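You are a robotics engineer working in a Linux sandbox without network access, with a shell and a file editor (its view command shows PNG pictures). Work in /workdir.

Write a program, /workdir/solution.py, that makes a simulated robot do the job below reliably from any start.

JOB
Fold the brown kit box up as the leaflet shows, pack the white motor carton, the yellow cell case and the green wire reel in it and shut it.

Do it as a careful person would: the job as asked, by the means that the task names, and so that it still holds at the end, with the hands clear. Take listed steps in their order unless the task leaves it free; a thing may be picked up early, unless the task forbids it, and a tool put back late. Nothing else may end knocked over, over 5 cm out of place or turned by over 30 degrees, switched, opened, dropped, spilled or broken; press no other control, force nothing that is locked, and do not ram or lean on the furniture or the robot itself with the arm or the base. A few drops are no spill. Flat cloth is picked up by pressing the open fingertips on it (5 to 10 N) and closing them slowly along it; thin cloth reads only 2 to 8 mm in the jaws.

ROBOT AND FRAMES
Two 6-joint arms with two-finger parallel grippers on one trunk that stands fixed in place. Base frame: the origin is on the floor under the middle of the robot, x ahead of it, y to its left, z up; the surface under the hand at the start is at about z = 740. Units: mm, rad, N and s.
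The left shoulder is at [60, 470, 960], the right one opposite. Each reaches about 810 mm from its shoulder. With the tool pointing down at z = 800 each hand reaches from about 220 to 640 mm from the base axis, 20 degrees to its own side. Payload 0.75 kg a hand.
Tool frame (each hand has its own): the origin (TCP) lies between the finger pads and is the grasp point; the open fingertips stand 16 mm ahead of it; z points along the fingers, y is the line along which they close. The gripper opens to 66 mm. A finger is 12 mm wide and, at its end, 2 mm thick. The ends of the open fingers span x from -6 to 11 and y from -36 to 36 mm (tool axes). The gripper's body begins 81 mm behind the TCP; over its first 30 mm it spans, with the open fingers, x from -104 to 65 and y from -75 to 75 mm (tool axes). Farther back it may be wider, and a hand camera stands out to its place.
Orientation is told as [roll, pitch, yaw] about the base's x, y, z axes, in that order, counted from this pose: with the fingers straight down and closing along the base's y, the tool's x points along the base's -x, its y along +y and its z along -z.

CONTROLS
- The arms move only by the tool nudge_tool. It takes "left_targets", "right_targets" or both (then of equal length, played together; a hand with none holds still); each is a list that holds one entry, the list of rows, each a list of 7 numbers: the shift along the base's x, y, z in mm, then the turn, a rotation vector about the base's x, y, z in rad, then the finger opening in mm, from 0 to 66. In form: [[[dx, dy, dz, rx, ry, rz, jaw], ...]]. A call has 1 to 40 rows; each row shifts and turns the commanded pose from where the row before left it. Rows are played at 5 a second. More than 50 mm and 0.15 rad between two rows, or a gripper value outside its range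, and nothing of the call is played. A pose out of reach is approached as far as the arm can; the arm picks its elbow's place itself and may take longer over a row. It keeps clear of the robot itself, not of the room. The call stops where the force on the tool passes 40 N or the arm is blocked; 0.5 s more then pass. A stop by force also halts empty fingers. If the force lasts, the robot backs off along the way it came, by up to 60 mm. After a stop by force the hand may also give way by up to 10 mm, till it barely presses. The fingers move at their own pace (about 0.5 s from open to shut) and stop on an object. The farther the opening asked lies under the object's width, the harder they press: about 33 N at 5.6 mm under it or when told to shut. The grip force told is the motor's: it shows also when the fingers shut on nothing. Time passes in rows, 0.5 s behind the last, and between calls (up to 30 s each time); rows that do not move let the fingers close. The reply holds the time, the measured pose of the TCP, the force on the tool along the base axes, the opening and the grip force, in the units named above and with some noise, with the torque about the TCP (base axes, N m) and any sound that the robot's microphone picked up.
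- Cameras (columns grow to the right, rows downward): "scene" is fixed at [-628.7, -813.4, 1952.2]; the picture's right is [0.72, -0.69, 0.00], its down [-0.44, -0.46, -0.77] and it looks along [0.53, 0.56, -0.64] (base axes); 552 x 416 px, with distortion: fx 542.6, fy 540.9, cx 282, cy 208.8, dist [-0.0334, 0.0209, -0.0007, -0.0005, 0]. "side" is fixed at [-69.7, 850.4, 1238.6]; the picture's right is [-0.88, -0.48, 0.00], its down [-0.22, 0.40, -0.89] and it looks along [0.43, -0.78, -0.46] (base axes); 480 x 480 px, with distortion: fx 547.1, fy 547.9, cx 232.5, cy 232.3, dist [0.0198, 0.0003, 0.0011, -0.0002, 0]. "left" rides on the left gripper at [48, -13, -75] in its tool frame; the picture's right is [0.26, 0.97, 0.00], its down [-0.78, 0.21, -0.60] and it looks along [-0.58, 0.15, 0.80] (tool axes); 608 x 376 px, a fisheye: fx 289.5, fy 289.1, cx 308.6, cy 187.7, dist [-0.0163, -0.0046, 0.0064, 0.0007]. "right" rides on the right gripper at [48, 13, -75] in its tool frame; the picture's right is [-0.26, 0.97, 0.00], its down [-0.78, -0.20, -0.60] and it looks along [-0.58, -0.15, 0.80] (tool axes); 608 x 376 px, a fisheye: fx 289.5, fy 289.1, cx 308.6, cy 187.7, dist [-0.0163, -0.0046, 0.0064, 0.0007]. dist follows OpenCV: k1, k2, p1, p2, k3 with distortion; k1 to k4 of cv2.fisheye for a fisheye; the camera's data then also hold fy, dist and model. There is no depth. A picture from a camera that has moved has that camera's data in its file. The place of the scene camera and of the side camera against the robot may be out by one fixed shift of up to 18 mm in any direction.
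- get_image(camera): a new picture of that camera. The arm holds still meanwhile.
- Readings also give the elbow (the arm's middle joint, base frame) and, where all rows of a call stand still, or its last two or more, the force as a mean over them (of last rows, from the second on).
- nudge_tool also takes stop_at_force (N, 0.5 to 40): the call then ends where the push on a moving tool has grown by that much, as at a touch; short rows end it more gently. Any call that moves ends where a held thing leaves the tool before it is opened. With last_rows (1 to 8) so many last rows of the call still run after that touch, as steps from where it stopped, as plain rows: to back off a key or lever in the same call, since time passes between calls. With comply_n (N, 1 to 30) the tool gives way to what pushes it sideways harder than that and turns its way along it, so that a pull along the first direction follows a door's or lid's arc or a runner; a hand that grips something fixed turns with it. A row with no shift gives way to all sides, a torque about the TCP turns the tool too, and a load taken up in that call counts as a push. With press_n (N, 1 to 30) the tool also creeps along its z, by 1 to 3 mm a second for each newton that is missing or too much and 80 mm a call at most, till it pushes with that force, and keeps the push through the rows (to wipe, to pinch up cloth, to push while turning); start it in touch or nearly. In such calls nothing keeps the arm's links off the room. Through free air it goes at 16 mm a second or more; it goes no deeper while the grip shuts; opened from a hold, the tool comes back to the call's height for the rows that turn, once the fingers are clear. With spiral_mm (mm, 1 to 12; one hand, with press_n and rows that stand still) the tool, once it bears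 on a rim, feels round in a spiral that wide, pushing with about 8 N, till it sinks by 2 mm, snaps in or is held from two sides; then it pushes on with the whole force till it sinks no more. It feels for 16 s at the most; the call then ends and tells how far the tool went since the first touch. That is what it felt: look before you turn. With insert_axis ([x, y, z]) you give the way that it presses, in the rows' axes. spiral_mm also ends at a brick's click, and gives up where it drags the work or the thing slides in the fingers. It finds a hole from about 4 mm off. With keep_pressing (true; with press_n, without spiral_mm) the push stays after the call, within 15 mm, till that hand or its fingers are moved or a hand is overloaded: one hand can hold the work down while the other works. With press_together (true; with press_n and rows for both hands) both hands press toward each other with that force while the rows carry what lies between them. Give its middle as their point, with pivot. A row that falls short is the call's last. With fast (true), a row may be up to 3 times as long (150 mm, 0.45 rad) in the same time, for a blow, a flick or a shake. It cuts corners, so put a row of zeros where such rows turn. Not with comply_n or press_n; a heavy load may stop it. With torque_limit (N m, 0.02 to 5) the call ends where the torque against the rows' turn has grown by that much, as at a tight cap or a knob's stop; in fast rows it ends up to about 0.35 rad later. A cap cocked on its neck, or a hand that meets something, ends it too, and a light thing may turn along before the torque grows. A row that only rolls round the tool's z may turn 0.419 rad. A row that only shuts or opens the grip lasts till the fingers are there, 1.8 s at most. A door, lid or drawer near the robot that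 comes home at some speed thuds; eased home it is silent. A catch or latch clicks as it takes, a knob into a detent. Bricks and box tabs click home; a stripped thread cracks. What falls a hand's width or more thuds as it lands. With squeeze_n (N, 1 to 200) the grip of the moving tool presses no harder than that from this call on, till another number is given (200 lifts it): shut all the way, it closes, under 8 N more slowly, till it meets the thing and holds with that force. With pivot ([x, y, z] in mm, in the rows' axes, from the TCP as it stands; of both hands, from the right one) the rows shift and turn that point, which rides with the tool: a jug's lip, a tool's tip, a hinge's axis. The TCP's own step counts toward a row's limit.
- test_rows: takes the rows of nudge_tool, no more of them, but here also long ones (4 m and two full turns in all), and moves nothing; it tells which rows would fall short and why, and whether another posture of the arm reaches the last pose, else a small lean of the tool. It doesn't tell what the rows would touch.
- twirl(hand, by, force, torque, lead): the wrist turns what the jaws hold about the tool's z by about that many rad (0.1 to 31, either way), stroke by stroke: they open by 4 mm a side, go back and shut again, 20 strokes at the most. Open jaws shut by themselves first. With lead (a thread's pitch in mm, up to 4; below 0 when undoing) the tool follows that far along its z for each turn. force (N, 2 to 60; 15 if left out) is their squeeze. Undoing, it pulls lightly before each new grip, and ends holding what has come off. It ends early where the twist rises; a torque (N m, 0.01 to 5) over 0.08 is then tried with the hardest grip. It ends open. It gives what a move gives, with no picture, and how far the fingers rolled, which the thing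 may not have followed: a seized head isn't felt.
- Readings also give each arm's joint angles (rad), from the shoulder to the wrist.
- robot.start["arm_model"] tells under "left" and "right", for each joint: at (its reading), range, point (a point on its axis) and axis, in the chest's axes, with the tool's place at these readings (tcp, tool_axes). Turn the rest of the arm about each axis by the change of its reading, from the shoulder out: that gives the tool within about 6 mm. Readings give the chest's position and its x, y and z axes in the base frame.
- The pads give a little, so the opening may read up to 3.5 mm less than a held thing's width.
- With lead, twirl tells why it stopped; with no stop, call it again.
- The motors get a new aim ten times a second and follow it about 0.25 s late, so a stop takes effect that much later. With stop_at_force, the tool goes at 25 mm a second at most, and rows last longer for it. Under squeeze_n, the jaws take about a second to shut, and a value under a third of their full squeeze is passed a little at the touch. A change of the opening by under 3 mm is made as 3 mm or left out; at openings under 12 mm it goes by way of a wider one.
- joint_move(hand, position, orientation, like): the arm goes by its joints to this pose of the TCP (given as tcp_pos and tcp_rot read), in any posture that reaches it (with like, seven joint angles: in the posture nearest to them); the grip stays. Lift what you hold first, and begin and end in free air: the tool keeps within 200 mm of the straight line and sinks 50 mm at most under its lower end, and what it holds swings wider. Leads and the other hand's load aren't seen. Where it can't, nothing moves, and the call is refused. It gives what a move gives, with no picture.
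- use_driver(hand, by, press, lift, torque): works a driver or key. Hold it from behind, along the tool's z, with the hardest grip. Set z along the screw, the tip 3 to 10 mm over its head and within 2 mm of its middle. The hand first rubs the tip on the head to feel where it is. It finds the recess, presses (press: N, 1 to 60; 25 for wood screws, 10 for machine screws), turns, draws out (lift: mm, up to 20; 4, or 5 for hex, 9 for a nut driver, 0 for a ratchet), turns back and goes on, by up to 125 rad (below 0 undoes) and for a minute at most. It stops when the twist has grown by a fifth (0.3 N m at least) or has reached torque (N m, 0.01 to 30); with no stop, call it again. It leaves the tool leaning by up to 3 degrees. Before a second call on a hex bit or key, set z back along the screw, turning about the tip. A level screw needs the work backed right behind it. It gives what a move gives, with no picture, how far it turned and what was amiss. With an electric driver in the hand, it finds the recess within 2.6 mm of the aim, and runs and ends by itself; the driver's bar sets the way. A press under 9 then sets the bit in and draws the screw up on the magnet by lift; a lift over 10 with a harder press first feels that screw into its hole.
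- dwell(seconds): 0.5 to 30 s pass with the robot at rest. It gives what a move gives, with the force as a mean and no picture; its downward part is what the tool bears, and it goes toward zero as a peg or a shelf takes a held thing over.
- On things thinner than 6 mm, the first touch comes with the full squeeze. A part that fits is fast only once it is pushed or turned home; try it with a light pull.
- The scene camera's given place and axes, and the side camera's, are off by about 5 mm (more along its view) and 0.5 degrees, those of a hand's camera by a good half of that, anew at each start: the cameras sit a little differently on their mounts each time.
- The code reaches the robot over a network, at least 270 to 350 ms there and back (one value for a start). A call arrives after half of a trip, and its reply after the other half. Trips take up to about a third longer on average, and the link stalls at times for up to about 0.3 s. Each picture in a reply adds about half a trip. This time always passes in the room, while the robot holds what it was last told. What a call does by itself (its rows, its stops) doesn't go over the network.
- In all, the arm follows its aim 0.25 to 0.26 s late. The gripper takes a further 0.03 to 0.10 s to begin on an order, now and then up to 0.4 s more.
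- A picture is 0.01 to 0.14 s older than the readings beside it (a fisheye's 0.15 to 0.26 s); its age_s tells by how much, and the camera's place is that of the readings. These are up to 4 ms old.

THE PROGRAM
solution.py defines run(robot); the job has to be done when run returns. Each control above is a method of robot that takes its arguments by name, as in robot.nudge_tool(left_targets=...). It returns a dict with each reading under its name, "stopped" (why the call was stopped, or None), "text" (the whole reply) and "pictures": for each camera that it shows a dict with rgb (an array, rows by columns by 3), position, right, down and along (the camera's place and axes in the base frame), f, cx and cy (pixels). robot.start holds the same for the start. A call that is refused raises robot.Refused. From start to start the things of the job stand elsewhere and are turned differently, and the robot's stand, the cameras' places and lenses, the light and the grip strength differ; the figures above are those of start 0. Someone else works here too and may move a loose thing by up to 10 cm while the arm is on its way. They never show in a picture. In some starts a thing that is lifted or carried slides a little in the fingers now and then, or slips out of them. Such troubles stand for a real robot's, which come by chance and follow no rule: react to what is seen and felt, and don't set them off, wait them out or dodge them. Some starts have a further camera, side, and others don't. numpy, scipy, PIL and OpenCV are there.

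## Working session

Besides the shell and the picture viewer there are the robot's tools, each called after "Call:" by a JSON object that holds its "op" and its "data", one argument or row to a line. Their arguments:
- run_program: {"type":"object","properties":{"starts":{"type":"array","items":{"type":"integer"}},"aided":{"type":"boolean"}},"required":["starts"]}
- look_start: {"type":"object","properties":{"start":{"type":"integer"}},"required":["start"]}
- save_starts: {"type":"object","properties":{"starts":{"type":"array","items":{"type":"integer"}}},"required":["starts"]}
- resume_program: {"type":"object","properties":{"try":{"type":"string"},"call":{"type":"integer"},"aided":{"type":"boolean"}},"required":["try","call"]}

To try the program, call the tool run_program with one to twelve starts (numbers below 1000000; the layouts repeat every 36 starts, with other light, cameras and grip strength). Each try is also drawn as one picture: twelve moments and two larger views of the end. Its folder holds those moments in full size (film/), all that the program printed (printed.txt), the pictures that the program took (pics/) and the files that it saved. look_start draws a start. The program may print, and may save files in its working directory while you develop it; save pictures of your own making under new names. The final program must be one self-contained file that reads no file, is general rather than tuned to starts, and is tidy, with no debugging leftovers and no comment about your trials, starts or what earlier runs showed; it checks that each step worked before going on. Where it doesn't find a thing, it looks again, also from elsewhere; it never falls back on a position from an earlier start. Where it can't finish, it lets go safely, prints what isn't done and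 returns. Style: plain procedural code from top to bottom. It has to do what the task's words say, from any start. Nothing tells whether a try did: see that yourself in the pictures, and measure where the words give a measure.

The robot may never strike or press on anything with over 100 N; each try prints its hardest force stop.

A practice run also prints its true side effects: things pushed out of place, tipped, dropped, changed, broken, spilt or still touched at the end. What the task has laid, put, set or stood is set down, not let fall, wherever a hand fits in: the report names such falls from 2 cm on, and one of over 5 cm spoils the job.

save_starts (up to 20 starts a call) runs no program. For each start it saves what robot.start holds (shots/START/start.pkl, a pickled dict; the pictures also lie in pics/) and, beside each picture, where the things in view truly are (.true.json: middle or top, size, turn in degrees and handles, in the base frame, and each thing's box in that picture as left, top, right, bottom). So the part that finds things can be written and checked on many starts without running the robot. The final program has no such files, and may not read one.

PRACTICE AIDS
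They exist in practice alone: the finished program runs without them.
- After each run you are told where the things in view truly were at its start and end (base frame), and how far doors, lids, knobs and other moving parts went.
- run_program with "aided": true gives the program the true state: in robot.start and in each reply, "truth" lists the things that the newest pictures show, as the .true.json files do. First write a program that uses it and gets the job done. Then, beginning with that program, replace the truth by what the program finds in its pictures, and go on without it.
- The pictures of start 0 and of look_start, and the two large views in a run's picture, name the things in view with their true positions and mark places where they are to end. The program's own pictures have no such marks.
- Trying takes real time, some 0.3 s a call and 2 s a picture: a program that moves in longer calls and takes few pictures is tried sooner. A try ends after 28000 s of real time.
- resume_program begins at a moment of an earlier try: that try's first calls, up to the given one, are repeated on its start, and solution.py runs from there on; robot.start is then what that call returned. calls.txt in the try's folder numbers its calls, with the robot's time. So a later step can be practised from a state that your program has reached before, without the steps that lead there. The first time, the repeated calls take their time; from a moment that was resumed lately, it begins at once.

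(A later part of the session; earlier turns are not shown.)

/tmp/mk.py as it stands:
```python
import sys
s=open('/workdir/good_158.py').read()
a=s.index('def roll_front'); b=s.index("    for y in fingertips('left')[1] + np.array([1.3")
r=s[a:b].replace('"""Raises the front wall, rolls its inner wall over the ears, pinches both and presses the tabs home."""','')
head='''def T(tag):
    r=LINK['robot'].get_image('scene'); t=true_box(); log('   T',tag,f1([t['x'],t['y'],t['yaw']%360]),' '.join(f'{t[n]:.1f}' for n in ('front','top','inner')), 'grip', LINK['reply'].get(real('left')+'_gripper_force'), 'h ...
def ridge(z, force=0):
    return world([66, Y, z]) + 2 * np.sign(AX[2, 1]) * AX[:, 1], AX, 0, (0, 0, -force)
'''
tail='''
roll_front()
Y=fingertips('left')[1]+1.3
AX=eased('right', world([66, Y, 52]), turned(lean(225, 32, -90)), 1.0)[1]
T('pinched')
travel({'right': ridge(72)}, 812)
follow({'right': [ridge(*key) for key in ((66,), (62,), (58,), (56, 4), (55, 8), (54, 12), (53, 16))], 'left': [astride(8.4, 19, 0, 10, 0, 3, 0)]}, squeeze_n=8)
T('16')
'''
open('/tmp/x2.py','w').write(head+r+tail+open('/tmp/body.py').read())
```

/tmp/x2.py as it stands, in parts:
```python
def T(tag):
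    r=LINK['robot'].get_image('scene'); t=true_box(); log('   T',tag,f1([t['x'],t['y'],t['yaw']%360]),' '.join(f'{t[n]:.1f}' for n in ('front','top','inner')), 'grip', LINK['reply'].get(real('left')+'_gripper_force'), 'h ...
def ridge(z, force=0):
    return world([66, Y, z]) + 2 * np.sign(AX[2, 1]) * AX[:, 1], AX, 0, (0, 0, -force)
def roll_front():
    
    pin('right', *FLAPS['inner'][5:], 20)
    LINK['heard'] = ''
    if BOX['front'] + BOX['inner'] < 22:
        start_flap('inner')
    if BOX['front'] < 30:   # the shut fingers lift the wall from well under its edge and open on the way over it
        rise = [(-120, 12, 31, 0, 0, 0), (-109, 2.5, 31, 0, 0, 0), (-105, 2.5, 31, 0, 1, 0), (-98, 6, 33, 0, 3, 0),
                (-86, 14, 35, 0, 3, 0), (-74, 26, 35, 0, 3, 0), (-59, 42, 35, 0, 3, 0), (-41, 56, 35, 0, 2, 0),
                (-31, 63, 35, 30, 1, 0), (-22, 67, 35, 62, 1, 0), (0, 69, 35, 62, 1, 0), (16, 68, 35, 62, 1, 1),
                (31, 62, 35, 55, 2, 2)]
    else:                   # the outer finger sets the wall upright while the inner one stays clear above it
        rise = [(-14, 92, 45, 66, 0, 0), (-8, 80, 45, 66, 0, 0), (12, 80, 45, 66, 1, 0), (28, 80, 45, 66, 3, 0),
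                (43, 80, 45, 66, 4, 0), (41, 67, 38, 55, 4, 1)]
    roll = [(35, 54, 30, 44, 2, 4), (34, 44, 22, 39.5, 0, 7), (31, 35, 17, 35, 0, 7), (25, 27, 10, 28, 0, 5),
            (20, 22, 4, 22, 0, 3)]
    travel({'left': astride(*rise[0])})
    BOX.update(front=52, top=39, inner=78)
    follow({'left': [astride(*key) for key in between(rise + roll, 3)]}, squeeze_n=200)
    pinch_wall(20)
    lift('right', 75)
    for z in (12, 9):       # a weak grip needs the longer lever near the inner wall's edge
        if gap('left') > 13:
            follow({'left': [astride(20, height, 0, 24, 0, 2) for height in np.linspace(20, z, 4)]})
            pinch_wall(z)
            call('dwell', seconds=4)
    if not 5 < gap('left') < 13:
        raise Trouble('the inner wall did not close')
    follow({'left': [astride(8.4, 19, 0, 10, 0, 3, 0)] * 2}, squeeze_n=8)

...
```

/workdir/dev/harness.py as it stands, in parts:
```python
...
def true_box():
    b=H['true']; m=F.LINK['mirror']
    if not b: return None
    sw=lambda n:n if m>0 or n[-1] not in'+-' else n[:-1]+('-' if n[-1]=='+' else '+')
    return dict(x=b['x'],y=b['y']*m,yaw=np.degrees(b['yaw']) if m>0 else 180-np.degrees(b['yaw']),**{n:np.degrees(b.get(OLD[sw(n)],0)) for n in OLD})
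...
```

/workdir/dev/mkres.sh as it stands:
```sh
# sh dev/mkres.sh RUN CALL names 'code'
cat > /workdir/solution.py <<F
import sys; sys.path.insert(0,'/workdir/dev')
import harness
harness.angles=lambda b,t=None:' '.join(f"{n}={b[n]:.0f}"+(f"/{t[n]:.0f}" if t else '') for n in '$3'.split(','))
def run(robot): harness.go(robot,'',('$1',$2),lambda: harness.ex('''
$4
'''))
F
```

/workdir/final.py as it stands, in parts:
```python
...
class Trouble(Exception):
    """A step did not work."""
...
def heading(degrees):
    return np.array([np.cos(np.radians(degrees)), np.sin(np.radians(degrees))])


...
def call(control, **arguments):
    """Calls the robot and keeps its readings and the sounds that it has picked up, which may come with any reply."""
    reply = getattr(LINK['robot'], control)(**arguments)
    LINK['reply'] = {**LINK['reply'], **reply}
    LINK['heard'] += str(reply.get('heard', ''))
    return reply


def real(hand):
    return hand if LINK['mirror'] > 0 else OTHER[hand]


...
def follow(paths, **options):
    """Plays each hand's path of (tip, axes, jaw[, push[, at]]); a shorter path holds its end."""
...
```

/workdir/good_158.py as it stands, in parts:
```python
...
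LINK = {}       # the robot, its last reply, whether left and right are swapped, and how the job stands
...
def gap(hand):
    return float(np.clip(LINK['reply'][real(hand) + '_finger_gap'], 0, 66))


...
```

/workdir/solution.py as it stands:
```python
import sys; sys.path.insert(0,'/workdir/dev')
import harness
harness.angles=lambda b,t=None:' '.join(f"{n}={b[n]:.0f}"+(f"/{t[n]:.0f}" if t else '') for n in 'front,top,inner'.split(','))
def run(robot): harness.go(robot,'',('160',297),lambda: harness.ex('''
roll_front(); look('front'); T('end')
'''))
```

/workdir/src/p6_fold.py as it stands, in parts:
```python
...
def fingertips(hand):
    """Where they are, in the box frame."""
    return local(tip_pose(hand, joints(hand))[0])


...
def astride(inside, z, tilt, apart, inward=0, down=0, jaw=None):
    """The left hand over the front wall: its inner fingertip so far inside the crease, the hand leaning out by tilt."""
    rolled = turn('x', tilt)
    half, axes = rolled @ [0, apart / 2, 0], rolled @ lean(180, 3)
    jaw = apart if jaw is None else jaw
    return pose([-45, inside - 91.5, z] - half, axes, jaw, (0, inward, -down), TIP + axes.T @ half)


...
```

Call:
{"op": "resume_program", "data": {
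  "try": "160_start148",
  "call": 301,
  "aided": true
}}

```text
start 148: the program ran to its end; ended at 689 s after 63 calls; force stops 0; side effects: none; picture: runs/166_start148/film.png
truly, at the start (base frame, mm): brown kit box middle [450.0, 220.0, 741.0], turned 176.0 degrees; white motor carton middle [589.0, 501.0, 755.0], turned 64.0 degrees; brown kit box inside top [450.0, 218.0, 743.0], turned 176.0 degrees; yellow cell case middle [436.0, -302.0, 751.0], turned 157.0 degrees; green wire reel middle [413.0, 469.0, 754.0], turned 18.0 degrees; brown kit box right lid wing middle [332.0, -3.0, 741.0], turned to 0.0 degrees (shut 90.0, open 0.0); brown kit box right back ear middle [331.0, 112.0, 741.0], turned to 0.0 degrees (shut 90.0, open 0.0); brown kit box lid middle [433.0, -7.0, 741.0], turned to 0.0 degrees (shut 90.0, open 0.0); brown kit box right front ear middle [348.0, 345.0, 741.0], turned to -0.0 degrees (shut 90.0, open 0.0); brown kit box inner wall middle [462.0, 391.0, 741.0], turned to 0.0 degrees (shut 90.0, open 0.0); brown kit box wall top middle [460.0, 363.0, 741.0], turned to -0.0 degrees (shut 90.0, open 0.0); brown kit box back wall middle [441.0, 104.0, 741.0], turned to -0.0 degrees (shut 90.0, open 0.0); brown kit box lid flap middle [425.0, -113.0, 741.0], turned to 0.0 degrees (shut 90.0, open 0.0); brown kit box front wall middle [458.0, 336.0, 741.0], turned to -0.0 degrees (shut 90.0, open 0.0); brown kit box right side middle [339.0, 228.0, 741.0], turned to 0.0 degrees (shut 90.0, open 0.0); brown kit box left lid wing middle [534.0, -18.0, 741.0], turned to 0.0 degrees (shut 90.0, open 0.0)
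truly, at the end (base frame, mm): brown kit box middle [452.0, 53.0, 741.0], turned -174.0 degrees; white motor carton middle [589.0, 501.0, 755.0], turned 64.0 degrees; brown kit box inside top [452.0, 51.0, 743.0], turned -174.0 degrees; yellow cell case middle [438.0, -385.0, 751.0], turned -179.0 degrees; green wire reel middle [406.0, 495.0, 754.0], turned 18.0 degrees; brown kit box wall top middle [440.0, 173.0, 784.0], turned to 46.7 degrees (shut 90.0, open 0.0); brown kit box inner wall middle [442.0, 149.0, 790.0], turned to 73.9 degrees (shut 90.0, open 0.0); brown kit box lid flap middle [486.0, -279.0, 742.0], turned to 0.3 degrees (shut 90.0, open 0.0); brown kit box right lid wing middle [375.0, -187.0, 742.0], turned to 0.3 degrees (shut 90.0, open 0.0); brown kit box front wall middle [441.0, 159.0, 761.0], turned to 52.3 degrees (shut 90.0, open 0.0); brown kit box lid middle [475.0, -173.0, 741.0], turned to 0.0 degrees (shut 90.0, open 0.0); brown kit box right front ear middle [386.0, 136.0, 765.0], turned to 88.2 degrees (shut 90.0, open 0.0); brown kit box left front ear middle [499.0, 147.0, 765.0], turned to 88.5 degrees (shut 90.0, open 0.0); brown kit box left lid wing middle [576.0, -166.0, 742.0], turned to 0.2 degrees (shut 90.0, open 0.0); brown kit box right back ear middle [403.0, -42.0, 765.0], turned to 87.2 degrees (shut 90.0, open 0.0); brown kit box back wall middle [464.0, -63.0, 741.0], turned to 0.0 degrees (shut 90.0, open 0.0)
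truly, parts that move: brown kit box right lid wing turns from 90 (shut) to 0 (open) degrees: 0 at the start, 0 to 0.3 on the way, 0.3 at the end; brown kit box right back ear turns from 90 (shut) to 0 (open) degrees: 0 at the start, 0 to 87.8 on the way, 87.2 at the end; brown kit box lid turns from 90 (shut) to 0 (open) degrees: 0 at the start, -0.2 to 0.4 on the way, 0 at the end; brown kit box right front ear turns from 90 (shut) to 0 (open) degrees: -0 at the start, -0 to 90.2 on the way, 88.2 at the end; brown kit box inner wall turns from 90 (shut) to 0 (open) degrees: 0 at the start, 0 to 140.2 on the way, 73.9 at the end; brown kit box wall top turns from 90 (shut) to 0 (open) degrees: -0 at the start, -0 to 84.8 on the way, 46.7 at the end; brown kit box back wall turns from 90 (shut) to 0 (open) degrees: -0 at the start, -0.4 to 0.6 on the way, 0 at the end; brown kit box lid flap turns from 90 (shut) to 0 (open) degrees: 0 at the start, 0 to 0.3 on the way, 0.3 at the end
```

```bash
cd /workdir; grep -v " go " $(ls -d runs/* | tail -1)/log.txt | sed 's/r\[[^]]*\]//g' | cut -c1-200 | tail -n +10;  sh dev/mkres.sh 160 297 front,top,inner "roll_front(); look('front'); T('end')"
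```

```text
326 pinch_wall:1040 l [-44.5 -83.3 21.8] d[0.5 4.8 1.8]  F[-3 5 -1] g16.8  
328 roll_front:1110 r [-0.1 24.6 76.9] d[0.7 -0.4 -1.1]  F[-2 -2 -5] g0.0  
330 roll_front:1113 l [-46.4 -87.0 10.5] d[-1.4 -3.5 -1.5]  F[8 -8 4] g24.5  
332 pinch_wall:1040 l [-46.0 -91.0 6.5] d[-1.0 -2.9 -5.5]  F[-7 6 -4] g9.5  
335 roll_front:1118 l [-44.1 -93.5 10.2] d[0.9 -5.4 -8.8]  F[-4 2 -4] g8.4  
339 press_tabs:1060 l [-45.6 -92.3 13.2] d[-0.6 -4.2 -5.8]  F[0 -1 -6] g8.6 | r [66.8 -92.1 54.0] d[2.0 1.4 -0.1]  F[1 2 17] g0.0  
341 press_tabs:1065 l [-44.8 -92.3 6.0] d[0.2 -4.2 -11.0]  F[-3 3 6] g8.6 | r [65.0 -91.7 52.5] d[0.2 1.7 -0.6]  F[-3 -4 23] g0.0  
343 press_tabs:1065 l [-44.6 -92.5 5.4] d[0.4 -4.4 -11.6]  F[-3 2 5] g8.8 | r [65.1 -91.7 51.3] d[0.3 1.7 -1.8]  F[-6 -9 31] g0.0  
345 press_tabs:1077 l [-44.2 -93.4 57.0] d[0.8 -1.9 -5.0]  F[5 -5 1] g0.0 | r [66.6 -91.3 51.4] d[1.8 2.2 -1.7]  F[-1 -1 22] g0.0  
347 press_tabs:1081 l [-44.0 -92.0 49.6] d[1.0 -0.5 -3.4]  F[-1 1 16] g0.0  
349 press_tabs:1084 l [-44.0 -92.0 49.6] d[1.0 -0.5 -2.4]  F[3 -3 22] g0.0  
351 press_tabs:1084 l [-44.0 -92.0 49.6] d[1.0 -0.5 -2.4]  F[4 -3 29] g0.0  
353 press_tabs:1086 l [-45.1 -92.6 76.2] d[-0.1 -1.1 -1.8]  F[1 -1 -5] g0.0 | r [65.3 -92.8 80.6] d[0.5 0.6 1.5]  F[0 2 -4] g0.0  
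355 roll_front:1122 r [66.9 -92.2 141.8] d[2.1 1.2 2.7]  F[0 1 -4] g0.0  
363 LOOK ('front',) [452.1 52.9 185.8] err [-2.5 -3.0 -0.7] front=48/52 top=-19/47 inner=20/74
   T end [452.1 52.9 185.8] 52 47 74 88 88
wall 60 t 686.5
```

Call:
{"op": "resume_program", "data": {
  "try": "160_start140",
  "call": 297,
  "aided": true
}}

```text
start 140: the program ran to its end; ended at 676 s after 61 calls; force stops 0; side effects: none; picture: runs/167_start140/film.png
truly, at the start (base frame, mm): brown kit box middle [326.0, 74.0, 741.0], turned -168.0 degrees; white motor carton middle [499.0, 311.0, 755.0], turned -75.0 degrees; brown kit box inside top [326.0, 72.0, 743.0], turned -168.0 degrees; yellow cell case middle [384.0, -451.0, 751.0], turned 110.0 degrees; green wire reel middle [309.0, 411.0, 754.0], turned 113.0 degrees; brown kit box left front ear middle [411.0, 211.0, 741.0], turned to -0.0 degrees (shut 90.0, open 0.0); brown kit box inner wall middle [291.0, 242.0, 741.0], turned to 0.0 degrees (shut 90.0, open 0.0); brown kit box wall top middle [297.0, 215.0, 741.0], turned to -0.0 degrees (shut 90.0, open 0.0); brown kit box front wall middle [302.0, 188.0, 741.0], turned to -0.0 degrees (shut 90.0, open 0.0); brown kit box right back ear middle [240.0, -62.0, 741.0], turned to 0.0 degrees (shut 90.0, open 0.0); brown kit box back wall middle [349.0, -40.0, 741.0], turned to -0.0 degrees (shut 90.0, open 0.0); brown kit box right lid wing middle [273.0, -172.0, 741.0], turned to 0.0 degrees (shut 90.0, open 0.0); brown kit box right side middle [217.0, 51.0, 741.0], turned to 0.0 degrees (shut 90.0, open 0.0); brown kit box lid middle [371.0, -149.0, 741.0], turned to 0.0 degrees (shut 90.0, open 0.0); brown kit box left side middle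 [435.0, 96.0, 741.0], turned to 0.0 degrees (shut 90.0, open 0.0); brown kit box left back ear middle [458.0, -18.0, 741.0], turned to 0.0 degrees (shut 90.0, open 0.0)
truly, at the end (base frame, mm): brown kit box middle [440.0, 43.0, 741.0], turned -177.0 degrees; white motor carton middle [496.0, 373.0, 755.0], turned 0.0 degrees; brown kit box inside top [440.0, 41.0, 743.0], turned -177.0 degrees; yellow cell case middle [384.0, -451.0, 751.0], turned 110.0 degrees; green wire reel middle [309.0, 411.0, 754.0], turned 113.0 degrees; brown kit box wall top middle [434.0, 164.0, 784.0], turned to 40.1 degrees (shut 90.0, open 0.0); brown kit box inner wall middle [435.0, 141.0, 792.0], turned to 75.8 degrees (shut 90.0, open 0.0); brown kit box lid flap middle [455.0, -290.0, 742.0], turned to 0.1 degrees (shut 90.0, open 0.0); brown kit box lid middle [450.0, -184.0, 741.0], turned to 0.0 degrees (shut 90.0, open 0.0); brown kit box right lid wing middle [349.0, -192.0, 742.0], turned to 0.2 degrees (shut 90.0, open 0.0); brown kit box front wall middle [435.0, 150.0, 761.0], turned to 52.3 degrees (shut 90.0, open 0.0); brown kit box right front ear middle [379.0, 129.0, 765.0], turned to 88.5 degrees (shut 90.0, open 0.0); brown kit box left front ear middle [492.0, 134.0, 765.0], turned to 88.5 degrees (shut 90.0, open 0.0); brown kit box left lid wing middle [551.0, -183.0, 742.0], turned to 0.2 degrees (shut 90.0, open 0.0); brown kit box right back ear middle [385.0, -49.0, 765.0], turned to 87.7 degrees (shut 90.0, open 0.0); brown kit box back wall middle [445.0, -73.0, 741.0], turned to -0.0 degrees (shut 90.0, open 0.0)
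truly, parts that move: brown kit box left front ear turns from 90 (shut) to 0 (open) degrees: -0 at the start, -76.1 to 154.5 on the way, 88.5 at the end; brown kit box inner wall turns from 90 (shut) to 0 (open) degrees: 0 at the start, 0 to 138.6 on the way, 75.8 at the end; brown kit box wall top turns from 90 (shut) to 0 (open) degrees: -0 at the start, -1.4 to 71.7 on the way, 40.1 at the end; brown kit box front wall turns from 90 (shut) to 0 (open) degrees: -0 at the start, -6.2 to 90.7 on the way, 52.3 at the end; brown kit box right back ear turns from 90 (shut) to 0 (open) degrees: 0 at the start, -73 to 154.2 on the way, 87.7 at the end; brown kit box back wall turns from 90 (shut) to 0 (open) degrees: -0 at the start, -2.5 to 1.4 on the way, -0 at the end; brown kit box right lid wing turns from 90 (shut) to 0 (open) degrees: 0 at the start, 0 to 0.2 on the way, 0.2 at the end; brown kit box right side turns from 90 (shut) to 0 (open) degrees: 0 at the start, 0 to 159.3 on the way, 91.7 at the end
```

```bash
cd /workdir; grep -v " go " $(ls -d runs/* | tail -1)/log.txt | sed 's/r\[[^]]*\]//g' | cut -c1-200 | tail -n +10
```

```text
322 roll_front:1110 r [-0.4 24.3 78.9] d[-0.1 -0.9 0.9]  F[-2 -1 -4] g0.0  
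324 roll_front:1113 l [-44.3 -84.3 12.1] d[0.7 -0.8 0.1]  F[4 -4 5] g24.0  
326 pinch_wall:1040 l [-44.8 -87.9 12.1] d[0.2 0.2 0.1]  F[-7 6 -2] g8.6  
329 roll_front:1118 l [-44.5 -90.6 15.3] d[0.5 -2.5 -3.7]  F[-6 6 -4] g8.2  
333 press_tabs:1060 l [-44.2 -90.6 17.3] d[0.8 -2.5 -1.7]  F[-2 1 -6] g8.2 | r [67.7 -90.7 54.9] d[2.9 -0.2 0.8]  F[5 9 17] g0.0  
335 press_tabs:1065 l [-45.2 -91.1 11.5] d[-0.2 -3.0 -5.5]  F[5 -5 4] g8.2 | r [65.6 -90.7 53.6] d[0.8 -0.2 0.5]  F[-3 -3 26] g0.0  
337 press_tabs:1065 l [-45.4 -91.4 11.3] d[-0.4 -3.3 -5.7]  F[5 -5 6] g8.2 | r [65.5 -90.6 53.6] d[0.7 -0.1 0.5]  F[-1 -1 34] g0.0  
339 press_tabs:1077 l [-44.9 -91.6 61.1] d[0.1 -1.2 -0.9]  F[8 -7 0] g0.0 | r [65.3 -90.1 53.5] d[0.5 0.4 0.4]  F[-7 -10 24] g0.0  
341 press_tabs:1081 l [-44.1 -90.7 52.1] d[0.9 -0.3 -0.9]  F[-0 -4 21] g0.0  
343 press_tabs:1084 l [-44.1 -90.7 52.1] d[0.9 -0.3 0.1]  F[-1 -0 25] g0.0  
345 press_tabs:1084 l [-45.1 -91.3 52.1] d[-0.1 -0.9 0.1]  F[3 -5 32] g0.0  
347 press_tabs:1086 l [-45.1 -91.0 80.2] d[-0.1 -0.6 2.2]  F[2 -2 -4] g0.0 | r [65.0 -91.6 81.9] d[0.2 -1.1 2.8]  F[-1 -4 -3] g0.0  
349 roll_front:1122 r [66.5 -90.7 140.4] d[1.7 -0.2 1.3]  F[-1 -1 -3] g0.0  
357 LOOK ('front',) [439.6 43.1 182.7] err [-0.6 -1.0 -0.3] front=50/52 top=57/40 inner=58/76
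   T end [439.6 43.1 182.7] 52 40 76 88 88
wall 261 t 663.3
```

```bash
cd /workdir; python - <<'E'
s=open('/tmp/mk.py').read()
s=s.replace("'grip', LINK['reply'].get(real('left')+'_gripper_force'), 'heard', LINK['heard'], r.get('heard'))","'tab y %.2f z %.2f'%tuple(49*heading(180-t['front'])+6.9*heading(180-t['front']-t['top'])+48.6*heading(180-t['front']-t['top']-t['inner'])), LINK['heard'])")
open('/tmp/mk.py','w').write(s)
E
cat > /tmp/body.py <<'E'
for f in (24,28):
    follow({'right': [ridge(52, f-k) for k in (3,1,0)], 'left': [astride(8.4, 17, 0, 10, 0, 10, 0)]}); T('r%d'%f)
yc=fingertips('left')[1]+91.5
def both(f,j,tag,z=17,n=3,**o):
    follow({'right': [ridge(52, f)]*n, 'left': [astride(yc, z, 0, 0, 0, 0, j)]},**o); T(tag)
    if 'click' in LINK['heard']: raise Trouble('click')
both(28,12,'r28 j12')
both(28,16,'r28 j16')
call('dwell',seconds=3); T('dwell')
both(24,16,'r24 j16')
both(20,16,'r20 j16')
both(16,16,'r16 j16')
both(24,16,'r24 j16')
both(28,16,'r28 j16')
both(28,0,'r28 j0',n=6)
both(28,16,'r28 j16',n=6)
E
python /tmp/mk.py; sh dev/mkres.sh 160 297 front,top,inner "exec(open('/tmp/x2.py').read())"
```

```text
(no output)
```

Call:
{"op": "resume_program", "data": {
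  "try": "160_start140",
  "call": 297,
  "aided": true
}}

```text
start 140: the program ran to its end; ended at 658 s after 68 calls; force stops 0; side effects: kit box roll is still touched; picture: runs/168_start140/film.png
truly, at the start (base frame, mm): brown kit box middle [326.0, 74.0, 741.0], turned -168.0 degrees; white motor carton middle [499.0, 311.0, 755.0], turned -75.0 degrees; brown kit box inside top [326.0, 72.0, 743.0], turned -168.0 degrees; yellow cell case middle [384.0, -451.0, 751.0], turned 110.0 degrees; green wire reel middle [309.0, 411.0, 754.0], turned 113.0 degrees; brown kit box left front ear middle [411.0, 211.0, 741.0], turned to -0.0 degrees (shut 90.0, open 0.0); brown kit box inner wall middle [291.0, 242.0, 741.0], turned to 0.0 degrees (shut 90.0, open 0.0); brown kit box wall top middle [297.0, 215.0, 741.0], turned to -0.0 degrees (shut 90.0, open 0.0); brown kit box front wall middle [302.0, 188.0, 741.0], turned to -0.0 degrees (shut 90.0, open 0.0); brown kit box right back ear middle [240.0, -62.0, 741.0], turned to 0.0 degrees (shut 90.0, open 0.0); brown kit box back wall middle [349.0, -40.0, 741.0], turned to -0.0 degrees (shut 90.0, open 0.0); brown kit box right lid wing middle [273.0, -172.0, 741.0], turned to 0.0 degrees (shut 90.0, open 0.0); brown kit box right side middle [217.0, 51.0, 741.0], turned to 0.0 degrees (shut 90.0, open 0.0); brown kit box lid middle [371.0, -149.0, 741.0], turned to 0.0 degrees (shut 90.0, open 0.0); brown kit box left side middle [435.0, 96.0, 741.0], turned to 0.0 degrees (shut 90.0, open 0.0); brown kit box left back ear middle [458.0, -18.0, 741.0], turned to 0.0 degrees (shut 90.0, open 0.0)
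truly, at the end (base frame, mm): brown kit box middle [437.0, 45.0, 742.0], turned -178.0 degrees; white motor carton middle [496.0, 373.0, 755.0], turned 0.0 degrees; brown kit box inside top [437.0, 43.0, 743.0], turned -178.0 degrees; yellow cell case middle [384.0, -451.0, 751.0], turned 110.0 degrees; green wire reel middle [309.0, 411.0, 754.0], turned 113.0 degrees; brown kit box left front ear middle [492.0, 135.0, 765.0], turned to 89.6 degrees (shut 90.0, open 0.0); brown kit box wall top middle [435.0, 133.0, 790.0], turned to 94.8 degrees (shut 90.0, open 0.0); brown kit box front wall middle [435.0, 137.0, 766.0], turned to 89.8 degrees (shut 90.0, open 0.0); brown kit box inner wall middle [435.0, 130.0, 766.0], turned to 85.7 degrees (shut 90.0, open 0.0); brown kit box right front ear middle [378.0, 132.0, 766.0], turned to 89.6 degrees (shut 90.0, open 0.0); brown kit box right side middle [351.0, 43.0, 766.0], turned to 90.5 degrees (shut 90.0, open 0.0); brown kit box left side middle [523.0, 47.0, 766.0], turned to 91.5 degrees (shut 90.0, open 0.0); brown kit box right back ear middle [381.0, -46.0, 766.0], turned to 87.9 degrees (shut 90.0, open 0.0); brown kit box left back ear middle [498.0, -43.0, 765.0], turned to 88.1 degrees (shut 90.0, open 0.0); box leaflet middle [676.0, 100.0, 873.0], turned -89.0 degrees; brown kit box back wall middle [440.0, -71.0, 742.0], turned to -0.1 degrees (shut 90.0, open 0.0)
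truly, parts that move: brown kit box left front ear turns from 90 (shut) to 0 (open) degrees: -0 at the start, -0 to 90.2 on the way, 89.6 at the end; brown kit box inner wall turns from 90 (shut) to 0 (open) degrees: 0 at the start, 0 to 139.6 on the way, 85.7 at the end; brown kit box wall top turns from 90 (shut) to 0 (open) degrees: -0 at the start, -0 to 94.8 on the way, 94.8 at the end; brown kit box front wall turns from 90 (shut) to 0 (open) degrees: -0 at the start, -1 to 90.7 on the way, 89.8 at the end; brown kit box right back ear turns from 90 (shut) to 0 (open) degrees: 0 at the start, 0 to 88.1 on the way, 87.9 at the end; brown kit box back wall turns from 90 (shut) to 0 (open) degrees: -0 at the start, -1.3 to 0.2 on the way, -0.1 at the end; brown kit box right lid wing turns from 90 (shut) to 0 (open) degrees: 0 at the start, 0 to 0.2 on the way, 0.2 at the end; brown kit box right side turns from 90 (shut) to 0 (open) degrees: 0 at the start, 0 to 90.6 on the way, 90.5 at the end
```

```bash
cd /workdir; grep -v " go " $(ls -d runs/* | tail -1)/log.txt | sed 's/r\[[^]]*\]//g; s/d\[[^]]*\]//g' | cut -c1-200 | tail -n +9
```

```text
320 pinch_wall:1040 l [-42.7 -82.5 22.4]   F[-8 10 2] g10.6  
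322 <module>:2 r [-1.4 24.0 79.5]   F[-0 -1 -5] g0.0  
324 <module>:2 l [-44.7 -85.9 22.7]   F[3 -1 11] g8.8  
   T pinched [437.2 43.3 181.3] 90.6 57.5 120.9 tab y 7.22 z 4.05 
329 <module>:2 l [-45.1 -87.4 20.6]   F[-2 2 10] g8.6 | r [65.3 -85.4 54.6]   F[5 11 17] g0.0  
   T 16 [437.2 44.5 181.3] 90.5 60.9 118.6 tab y 6.49 z 3.70 
332 <module>:2 l [-45.1 -87.9 18.5]   F[2 -2 14] g8.8 | r [65.4 -85.9 53.6]   F[-1 -1 28] g0.0  
   T r24 [437.2 44.4 181.3] 89.9 70.4 109.7 tab y 6.41 z 2.73 
335 <module>:2 l [-44.8 -88.2 16.9]   F[1 -0 9] g9.2 | r [65.9 -85.6 52.5]   F[-3 -3 28] g0.0  
   T r28 [437.2 44.4 181.3] 90.0 85.5 95.0 tab y 6.45 z 0.94 
338 <module>:2 l [-46.6 -88.9 18.0]   F[-3 3 -3] g12.0 | r [66.4 -85.1 51.7]   F[2 6 29] g0.0  
   T r28 j12 [437.8 45.3 181.8] 90.0 94.4 86.2 tab y 6.37 z -0.13 
341 <module>:2 l [-47.6 -88.1 19.1]   F[-6 5 -4] g16.0 | r [66.3 -85.3 51.1]   F[1 3 32] g0.0  
   T r28 j16 [437.8 45.3 181.8] 90.0 94.5 86.0 tab y 6.45 z -0.14 
   T dwell [437.7 45.3 181.7] 89.9 94.6 85.9 tab y 6.45 z -0.14 
346 <module>:2 l [-47.9 -87.7 20.7]   F[-5 5 -2] g16.0 | r [66.2 -85.7 51.3]   F[-6 -8 23] g0.0  
   T r24 j16 [437.7 45.3 181.7] 89.6 94.7 85.8 tab y 6.45 z -0.12 
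349 <module>:2 l [-48.0 -87.9 20.7]   F[-4 4 -2] g16.0 | r [65.7 -85.1 51.7]   F[0 2 19] g0.0  
   T r20 j16 [437.8 45.4 181.7] 89.5 94.7 85.8 tab y 6.45 z -0.11 
352 <module>:2 l [-48.2 -87.7 21.2]   F[-4 4 -3] g16.0 | r [65.7 -85.5 52.1]   F[-2 -3 14] g0.0  
   T r16 j16 [437.7 45.6 181.7] 89.5 94.7 85.8 tab y 6.45 z -0.11 
355 <module>:2 l [-48.5 -87.5 22.3]   F[-4 4 -2] g16.0 | r [66.2 -85.1 51.2]   F[-3 -3 27] g0.0  
   T r24 j16 [437.7 45.4 181.7] 89.8 94.7 85.8 tab y 6.45 z -0.14 
358 <module>:2 l [-48.5 -87.5 22.3]   F[-4 3 -2] g16.0 | r [66.0 -85.4 51.9]   F[0 4 30] g0.0  
   T r28 j16 [437.7 45.5 181.7] 90.0 94.7 85.8 tab y 6.45 z -0.16 
361 <module>:2 l [-48.3 -88.6 23.3]   F[-2 2 -1] g8.8 | r [66.4 -85.2 50.5]   F[1 4 31] g0.0  
   T r28 j0 [437.3 45.0 181.4] 89.7 94.8 85.8 tab y 6.37 z -0.14 
364 <module>:2 l [-48.2 -87.8 23.3]   F[1 -1 -2] g15.8 | r [66.4 -85.2 50.5]   F[-3 -4 32] g0.0  
   T r28 j16 [437.3 45.1 181.4] 89.8 94.8 85.7 tab y 6.45 z -0.15 
wall 50 t 657.5
```

```bash
cd /workdir; sed -i "s/        if gap('left') > 13:/        if gap('left') > 13 or z == 12:/" /tmp/x2.py; python - <<'E'
s=open('/tmp/mk.py').read()
s=s.replace("head='''def T","r=r.replace(\"if gap('left') > 13:\",\"if gap('left') > 13 or z == 12:\")\nhead='''def T")
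open('/tmp/mk.py','w').write(s)
E
cat > /tmp/body.py <<'E'
for f in (24,28):
    follow({'right': [ridge(52, f-k) for k in (3,1,0)], 'left': [astride(8.4, 17, 0, 10, 0, 10, 0)]}); T('r%d'%f)
yc=fingertips('left')[1]+91.5
def both(f,j,tag,z=17,n=3,**o):
    follow({'right': [ridge(52, f)]*n, 'left': [astride(yc, z, 0, 0, 0, 0, j)]},**o); T(tag)
    if true_box()['top']>90: raise Trouble('in')
both(28,12,'r28 j12')
both(28,16,'r28 j16')
both(31,16,'r31 j16')
both(20,16,'r20 j16')
both(14,16,'r14 j16')
both(24,16,'r24 j16')
both(29,16,'r29 j16')
follow({'left': [astride(yc, z, 0, 0, jaw=j) for z,j in ((18,20),(22,20),(35,20),(50,20),(62,20),(62,0),(62,0),(62,0))], 'right': [ridge(52, 26)]}); T('up')
follow({'left': [astride(yc+3, z, 0, 0, 0, f) for z,f in ((58,0),(56,4),(54,8),(53,12))], 'right': [ridge(52, 26)]}); T('l12')
for f in (17,22,26):
    follow({'left': [astride(yc+3, 52, 0, 0, 0, f-k) for k in (2,0)], 'right': [ridge(52, 26)]}); T('l%d'%f)
E
python /tmp/mk.py; grep -n "z == 12" /tmp/x2.py
```

```text
27:        if gap('left') > 13 or z == 12:
```

Call:
{"op": "resume_program", "data": {
  "try": "160_start140",
  "call": 297,
  "aided": true
}}

```text
start 140: the program ran to its end; ended at 673 s after 82 calls; force stops 0; side effects: kit box roll is still touched; picture: runs/169_start140/film.png
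truly, at the start (base frame, mm): brown kit box middle [326.0, 74.0, 741.0], turned -168.0 degrees; white motor carton middle [499.0, 311.0, 755.0], turned -75.0 degrees; brown kit box inside top [326.0, 72.0, 743.0], turned -168.0 degrees; yellow cell case middle [384.0, -451.0, 751.0], turned 110.0 degrees; green wire reel middle [309.0, 411.0, 754.0], turned 113.0 degrees; brown kit box left front ear middle [411.0, 211.0, 741.0], turned to -0.0 degrees (shut 90.0, open 0.0); brown kit box inner wall middle [291.0, 242.0, 741.0], turned to 0.0 degrees (shut 90.0, open 0.0); brown kit box wall top middle [297.0, 215.0, 741.0], turned to -0.0 degrees (shut 90.0, open 0.0); brown kit box front wall middle [302.0, 188.0, 741.0], turned to -0.0 degrees (shut 90.0, open 0.0); brown kit box right back ear middle [240.0, -62.0, 741.0], turned to 0.0 degrees (shut 90.0, open 0.0); brown kit box back wall middle [349.0, -40.0, 741.0], turned to -0.0 degrees (shut 90.0, open 0.0); brown kit box right lid wing middle [273.0, -172.0, 741.0], turned to 0.0 degrees (shut 90.0, open 0.0); brown kit box right side middle [217.0, 51.0, 741.0], turned to 0.0 degrees (shut 90.0, open 0.0); brown kit box lid middle [371.0, -149.0, 741.0], turned to 0.0 degrees (shut 90.0, open 0.0); brown kit box left side middle [435.0, 96.0, 741.0], turned to 0.0 degrees (shut 90.0, open 0.0); brown kit box left back ear middle [458.0, -18.0, 741.0], turned to 0.0 degrees (shut 90.0, open 0.0)
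truly, at the end (base frame, mm): brown kit box middle [440.0, 50.0, 741.0], turned -177.0 degrees; white motor carton middle [496.0, 373.0, 755.0], turned 0.0 degrees; brown kit box inside top [440.0, 49.0, 743.0], turned -177.0 degrees; yellow cell case middle [384.0, -451.0, 751.0], turned 110.0 degrees; green wire reel middle [309.0, 411.0, 754.0], turned 113.0 degrees; brown kit box wall top middle [436.0, 139.0, 792.0], turned to 70.2 degrees (shut 90.0, open 0.0); brown kit box left front ear middle [492.0, 142.0, 765.0], turned to 89.6 degrees (shut 90.0, open 0.0); brown kit box right front ear middle [379.0, 136.0, 765.0], turned to 89.6 degrees (shut 90.0, open 0.0); brown kit box inner wall middle [436.0, 134.0, 769.0], turned to 107.2 degrees (shut 90.0, open 0.0); brown kit box front wall middle [435.0, 142.0, 766.0], turned to 89.8 degrees (shut 90.0, open 0.0); brown kit box right side middle [355.0, 46.0, 766.0], turned to 91.7 degrees (shut 90.0, open 0.0); brown kit box left side middle [526.0, 55.0, 766.0], turned to 91.7 degrees (shut 90.0, open 0.0); brown kit box right back ear middle [387.0, -42.0, 765.0], turned to 87.7 degrees (shut 90.0, open 0.0); brown kit box left back ear middle [503.0, -36.0, 765.0], turned to 87.8 degrees (shut 90.0, open 0.0); box leaflet middle [676.0, 100.0, 873.0], turned -89.0 degrees; brown kit box back wall middle [446.0, -66.0, 742.0], turned to 0.0 degrees (shut 90.0, open 0.0)
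truly, parts that move: brown kit box left front ear turns from 90 (shut) to 0 (open) degrees: -0 at the start, -0 to 90.2 on the way, 89.6 at the end; brown kit box inner wall turns from 90 (shut) to 0 (open) degrees: 0 at the start, 0 to 140.7 on the way, 107.2 at the end; brown kit box wall top turns from 90 (shut) to 0 (open) degrees: -0 at the start, -0 to 70.2 on the way, 70.2 at the end; brown kit box front wall turns from 90 (shut) to 0 (open) degrees: -0 at the start, -1 to 90.7 on the way, 89.8 at the end; brown kit box right back ear turns from 90 (shut) to 0 (open) degrees: 0 at the start, 0 to 88.1 on the way, 87.7 at the end; brown kit box back wall turns from 90 (shut) to 0 (open) degrees: -0 at the start, -1.1 to 0.2 on the way, 0 at the end; brown kit box right lid wing turns from 90 (shut) to 0 (open) degrees: 0 at the start, 0 to 0.2 on the way, 0.2 at the end; brown kit box right side turns from 90 (shut) to 0 (open) degrees: 0 at the start, 0 to 91.7 on the way, 91.7 at the end
```

```bash
cd /workdir; grep -v " go " $(ls -d runs/* | tail -1)/log.txt | sed 's/r\[[^]]*\]//g; s/d\[[^]]*\]//g' | cut -c1-200 | tail -n +9
```

```text
320 <module>:2 l [-44.2 -78.2 24.1]   F[-5 9 6] g21.8 | r [-3.0 27.6 2.7]   F[3 6 21] g0.0  
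322 pinch_wall:1040 l [-42.0 -82.8 23.7]   F[-3 7 2] g12.8  
324 <module>:2 r [0.9 24.3 76.0]   F[0 0 -4] g0.0  
326 <module>:2 l [-45.5 -85.7 11.9]   F[0 -1 6] g24.4  
328 pinch_wall:1040 l [-45.0 -89.6 9.2]   F[-6 7 -4] g8.0  
331 <module>:2 l [-44.6 -91.9 13.2]   F[-4 4 -4] g8.6  
   T pinched [438.7 48.2 182.1] 90.6 58.6 120.7 tab y 6.52 z 3.93 
336 <module>:2 l [-44.0 -92.7 13.7]   F[-1 1 -6] g8.6 | r [67.6 -93.2 55.3]   F[2 2 19] g0.0  
   T 16 [438.4 49.5 181.9] 90.5 60.2 119.3 tab y 6.44 z 3.77 
339 <module>:2 l [-44.9 -94.2 7.4]   F[-0 0 7] g8.8 | r [65.4 -92.3 53.2]   F[-3 -5 30] g0.0  
   T r24 [440.0 50.2 182.5] 90.2 67.2 112.7 tab y 6.46 z 3.05 
342 <module>:2 l [-44.9 -94.2 7.4]   F[-0 0 8] g8.8 | r [65.3 -92.0 53.5]   F[1 6 31] g0.0  
   T r28 [440.0 50.2 182.5] 90.0 69.4 110.7 tab y 6.37 z 2.83 
345 <module>:2 l [-46.1 -95.0 16.1]   F[-11 11 -4] g12.0 | r [65.3 -92.0 53.5]   F[1 5 33] g0.0  
   T r28 j12 [440.5 50.7 182.9] 89.8 69.6 108.6 tab y 7.98 z 2.86 
348 <module>:2 l [-46.8 -95.5 16.4]   F[-9 7 -4] g16.0 | r [65.1 -92.5 54.3]   F[1 5 33] g0.0  
   T r28 j16 [440.5 50.8 182.9] 89.8 69.9 108.3 tab y 8.00 z 2.82 
351 <module>:2 l [-46.3 -96.0 15.9]   F[-8 6 -4] g16.0 | r [65.1 -92.0 53.7]   F[2 10 32] g0.0  
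   T r31 j16 [440.6 50.6 182.9] 89.8 70.0 108.2 tab y 8.00 z 2.81 
354 <module>:2 l [-46.2 -96.1 16.4]   F[-7 7 -2] g16.0 | r [64.8 -91.9 53.7]   F[1 2 18] g0.0  
   T r20 j16 [440.4 50.7 182.9] 89.7 69.8 108.2 tab y 8.16 z 2.85 
357 <module>:2 l [-46.5 -95.8 17.4]   F[-5 5 -3] g16.0 | r [65.7 -93.2 53.9]   F[-4 -5 14] g0.0  
   T r14 j16 [440.5 51.1 182.9] 89.7 69.8 108.1 tab y 8.24 z 2.86 
360 <module>:2 l [-46.6 -97.1 16.9]   F[-5 5 -3] g16.0 | r [64.7 -92.2 53.9]   F[-8 -15 30] g0.0  
   T r24 j16 [440.4 50.7 182.9] 89.7 70.1 107.8 tab y 8.25 z 2.82 
363 <module>:2 l [-46.8 -96.9 17.4]   F[-4 4 -3] g16.0 | r [65.2 -92.2 53.2]   F[-2 -1 34] g0.0  
   T r29 j16 [440.4 50.7 182.9] 89.7 70.2 107.6 tab y 8.34 z 2.82 
366 <module>:2 l [-45.8 -97.7 63.2]   F[-2 1 -3] g0.0 | r [65.4 -91.8 54.1]   F[-5 -9 26] g0.0  
   T up [440.1 50.6 183.0] 89.7 70.1 107.5 tab y 8.51 z 2.84 
369 <module>:2 l [-43.5 -96.1 52.2]   F[2 -4 16] g0.0 | r [65.5 -91.9 53.9]   F[-5 -8 25] g0.0  
   T l12 [440.1 50.6 183.0] 89.8 70.2 107.4 tab y 8.52 z 2.81 
372 <module>:2 l [-43.8 -95.8 52.2]   F[2 -2 24] g0.0 | r [65.5 -91.9 53.9]   F[-5 -7 24] g0.0  
   T l17 [440.1 50.6 183.0] 89.8 70.2 107.3 tab y 8.60 z 2.81 
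375 <module>:2 l [-43.8 -95.9 51.7]   F[8 -9 26] g0.0 | r [65.5 -91.9 53.9]   F[-5 -5 26] g0.0  
   T l22 [440.1 50.5 183.0] 89.8 70.2 107.3 tab y 8.60 z 2.81 
378 <module>:2 l [-43.8 -95.9 51.7]   F[7 -8 31] g0.0 | r [65.7 -91.4 53.1]   F[-5 -6 24] g0.0  
   T l26 [440.1 50.5 183.0] 89.8 70.2 107.2 tab y 8.69 z 2.82 
wall 70 t 671.9
```

```bash
cd /workdir; cat > /tmp/body.py <<'E'
for f in (24,28,31):
    follow({'right': [ridge(52, f-k) for k in (3,1,0)], 'left': [astride(8.4, 17, 0, 10, 0, 10, 0)]}); T('r%d'%f)
    if true_box()['top']>80: raise Trouble('in')
yc=fingertips('left')[1]+91.5
def both(f,j,tag,z=17,n=3,d=0,**o):
    follow({'right': [ridge(52, f)]*n, 'left': [astride(yc, z, 0, 0, 0, d, j)]},**o); T(tag)
    if true_box()['top']>80: raise Trouble('in')
for sq in (8,6,14):
    both(31,12,'r31 j12',n=4)
    both(31,0,'r31 j0 sq%d'%sq,n=6,d=6,squeeze_n=sq)
for sq in (4,2,1):
    both(31,0,'r31 j0 sq%d'%sq,n=6,d=0,squeeze_n=sq)
E
python /tmp/mk.py
```

```text
(no output)
```

Call:
{"op": "resume_program", "data": {
  "try": "160_start140",
  "call": 297,
  "aided": true
}}

```text
start 140: the program ran to its end; ended at 647 s after 49 calls; force stops 0; side effects: kit box front is still touched; kit box roll is still touched; kit box inner is still touched; picture: runs/170_start140/film.png
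truly, at the start (base frame, mm): brown kit box middle [326.0, 74.0, 741.0], turned -168.0 degrees; white motor carton middle [499.0, 311.0, 755.0], turned -75.0 degrees; brown kit box inside top [326.0, 72.0, 743.0], turned -168.0 degrees; yellow cell case middle [384.0, -451.0, 751.0], turned 110.0 degrees; green wire reel middle [309.0, 411.0, 754.0], turned 113.0 degrees; brown kit box left front ear middle [411.0, 211.0, 741.0], turned to -0.0 degrees (shut 90.0, open 0.0); brown kit box inner wall middle [291.0, 242.0, 741.0], turned to 0.0 degrees (shut 90.0, open 0.0); brown kit box wall top middle [297.0, 215.0, 741.0], turned to -0.0 degrees (shut 90.0, open 0.0); brown kit box front wall middle [302.0, 188.0, 741.0], turned to -0.0 degrees (shut 90.0, open 0.0); brown kit box right back ear middle [240.0, -62.0, 741.0], turned to 0.0 degrees (shut 90.0, open 0.0); brown kit box back wall middle [349.0, -40.0, 741.0], turned to -0.0 degrees (shut 90.0, open 0.0); brown kit box right lid wing middle [273.0, -172.0, 741.0], turned to 0.0 degrees (shut 90.0, open 0.0); brown kit box right side middle [217.0, 51.0, 741.0], turned to 0.0 degrees (shut 90.0, open 0.0); brown kit box lid middle [371.0, -149.0, 741.0], turned to 0.0 degrees (shut 90.0, open 0.0); brown kit box left side middle [435.0, 96.0, 741.0], turned to 0.0 degrees (shut 90.0, open 0.0); brown kit box left back ear middle [458.0, -18.0, 741.0], turned to 0.0 degrees (shut 90.0, open 0.0)
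truly, at the end (base frame, mm): brown kit box middle [436.0, 48.0, 742.0], turned -178.0 degrees; white motor carton middle [496.0, 373.0, 755.0], turned 0.0 degrees; brown kit box inside top [436.0, 47.0, 743.0], turned -178.0 degrees; yellow cell case middle [384.0, -451.0, 751.0], turned 110.0 degrees; green wire reel middle [309.0, 411.0, 754.0], turned 113.0 degrees; brown kit box left front ear middle [490.0, 139.0, 765.0], turned to 89.8 degrees (shut 90.0, open 0.0); brown kit box front wall middle [433.0, 140.0, 766.0], turned to 90.3 degrees (shut 90.0, open 0.0); brown kit box inner wall middle [433.0, 133.0, 767.0], turned to 96.4 degrees (shut 90.0, open 0.0); brown kit box right front ear middle [376.0, 135.0, 765.0], turned to 89.8 degrees (shut 90.0, open 0.0); brown kit box wall top middle [433.0, 136.0, 791.0], turned to 84.1 degrees (shut 90.0, open 0.0); brown kit box right side middle [351.0, 45.0, 766.0], turned to 91.4 degrees (shut 90.0, open 0.0); brown kit box left side middle [522.0, 52.0, 766.0], turned to 91.6 degrees (shut 90.0, open 0.0); brown kit box right back ear middle [381.0, -43.0, 766.0], turned to 87.7 degrees (shut 90.0, open 0.0); brown kit box left back ear middle [498.0, -39.0, 766.0], turned to 87.9 degrees (shut 90.0, open 0.0); box leaflet middle [676.0, 100.0, 873.0], turned -89.0 degrees; brown kit box back wall middle [441.0, -68.0, 742.0], turned to -0.2 degrees (shut 90.0, open 0.0)
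truly, parts that move: brown kit box left front ear turns from 90 (shut) to 0 (open) degrees: -0 at the start, -0 to 90.1 on the way, 89.8 at the end; brown kit box inner wall turns from 90 (shut) to 0 (open) degrees: 0 at the start, 0 to 140.5 on the way, 96.4 at the end; brown kit box wall top turns from 90 (shut) to 0 (open) degrees: -0 at the start, -0 to 84.1 on the way, 84.1 at the end; brown kit box front wall turns from 90 (shut) to 0 (open) degrees: -0 at the start, -1 to 90.7 on the way, 90.3 at the end; brown kit box right back ear turns from 90 (shut) to 0 (open) degrees: 0 at the start, 0 to 88.1 on the way, 87.7 at the end; brown kit box back wall turns from 90 (shut) to 0 (open) degrees: -0 at the start, -1 to 0.2 on the way, -0.2 at the end; brown kit box right lid wing turns from 90 (shut) to 0 (open) degrees: 0 at the start, 0 to 0.2 on the way, 0.2 at the end; brown kit box right side turns from 90 (shut) to 0 (open) degrees: 0 at the start, 0 to 91.4 on the way, 91.4 at the end
trouble in
```

```bash
cd /workdir; grep -v " go " $(ls -d runs/* | tail -1)/log.txt | sed 's/r\[[^]]*\]//g; s/d\[[^]]*\]//g' | cut -c1-160 | tail -n +12; sh dev/mkres.sh 160 301 front,top,inner "exec(open('/tmp/x2.py').read())"
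```

```text
326 <module>:2 l [-45.4 -85.6 10.3]   F[-1 0 6] g24.4  
328 pinch_wall:1040 l [-44.3 -88.9 8.4]   F[-10 9 -2] g8.0  
331 <module>:2 l [-41.6 -92.8 11.0]   F[2 -2 -5] g8.6  
   T pinched [434.5 48.8 181.9] 90.5 58.8 120.6 tab y 6.45 z 3.92 
336 <module>:2 l [-43.8 -92.3 13.9]   F[-5 4 -6] g8.6 | r [66.5 -92.1 54.2]   F[5 11 18] g0.0  
   T 16 [435.5 47.9 181.8] 90.5 60.0 119.4 tab y 6.52 z 3.80 
339 <module>:2 l [-43.7 -92.3 8.4]   F[1 1 9] g8.8 | r [64.1 -91.4 53.0]   F[-2 3 28] g0.0  
   T r24 [436.6 48.6 182.3] 90.2 67.8 112.2 tab y 6.40 z 2.98 
342 <module>:2 l [-43.7 -92.3 7.3]   F[1 0 11] g8.8 | r [64.1 -91.5 53.5]   F[2 12 29] g0.0  
   T r28 [436.6 48.5 182.3] 90.0 70.8 109.3 tab y 6.43 z 2.67 
345 <module>:2 l [-43.6 -91.9 6.3]   F[-1 1 5] g8.8 | r [64.1 -90.8 52.0]   F[-2 -0 35] g0.0  ['heard: click, click']
   T r31 [436.3 48.4 182.2] 90.3 82.9 97.6 tab y 6.43 z 1.22 click, click
TROUBLE in
wall 46 t 646.1
```

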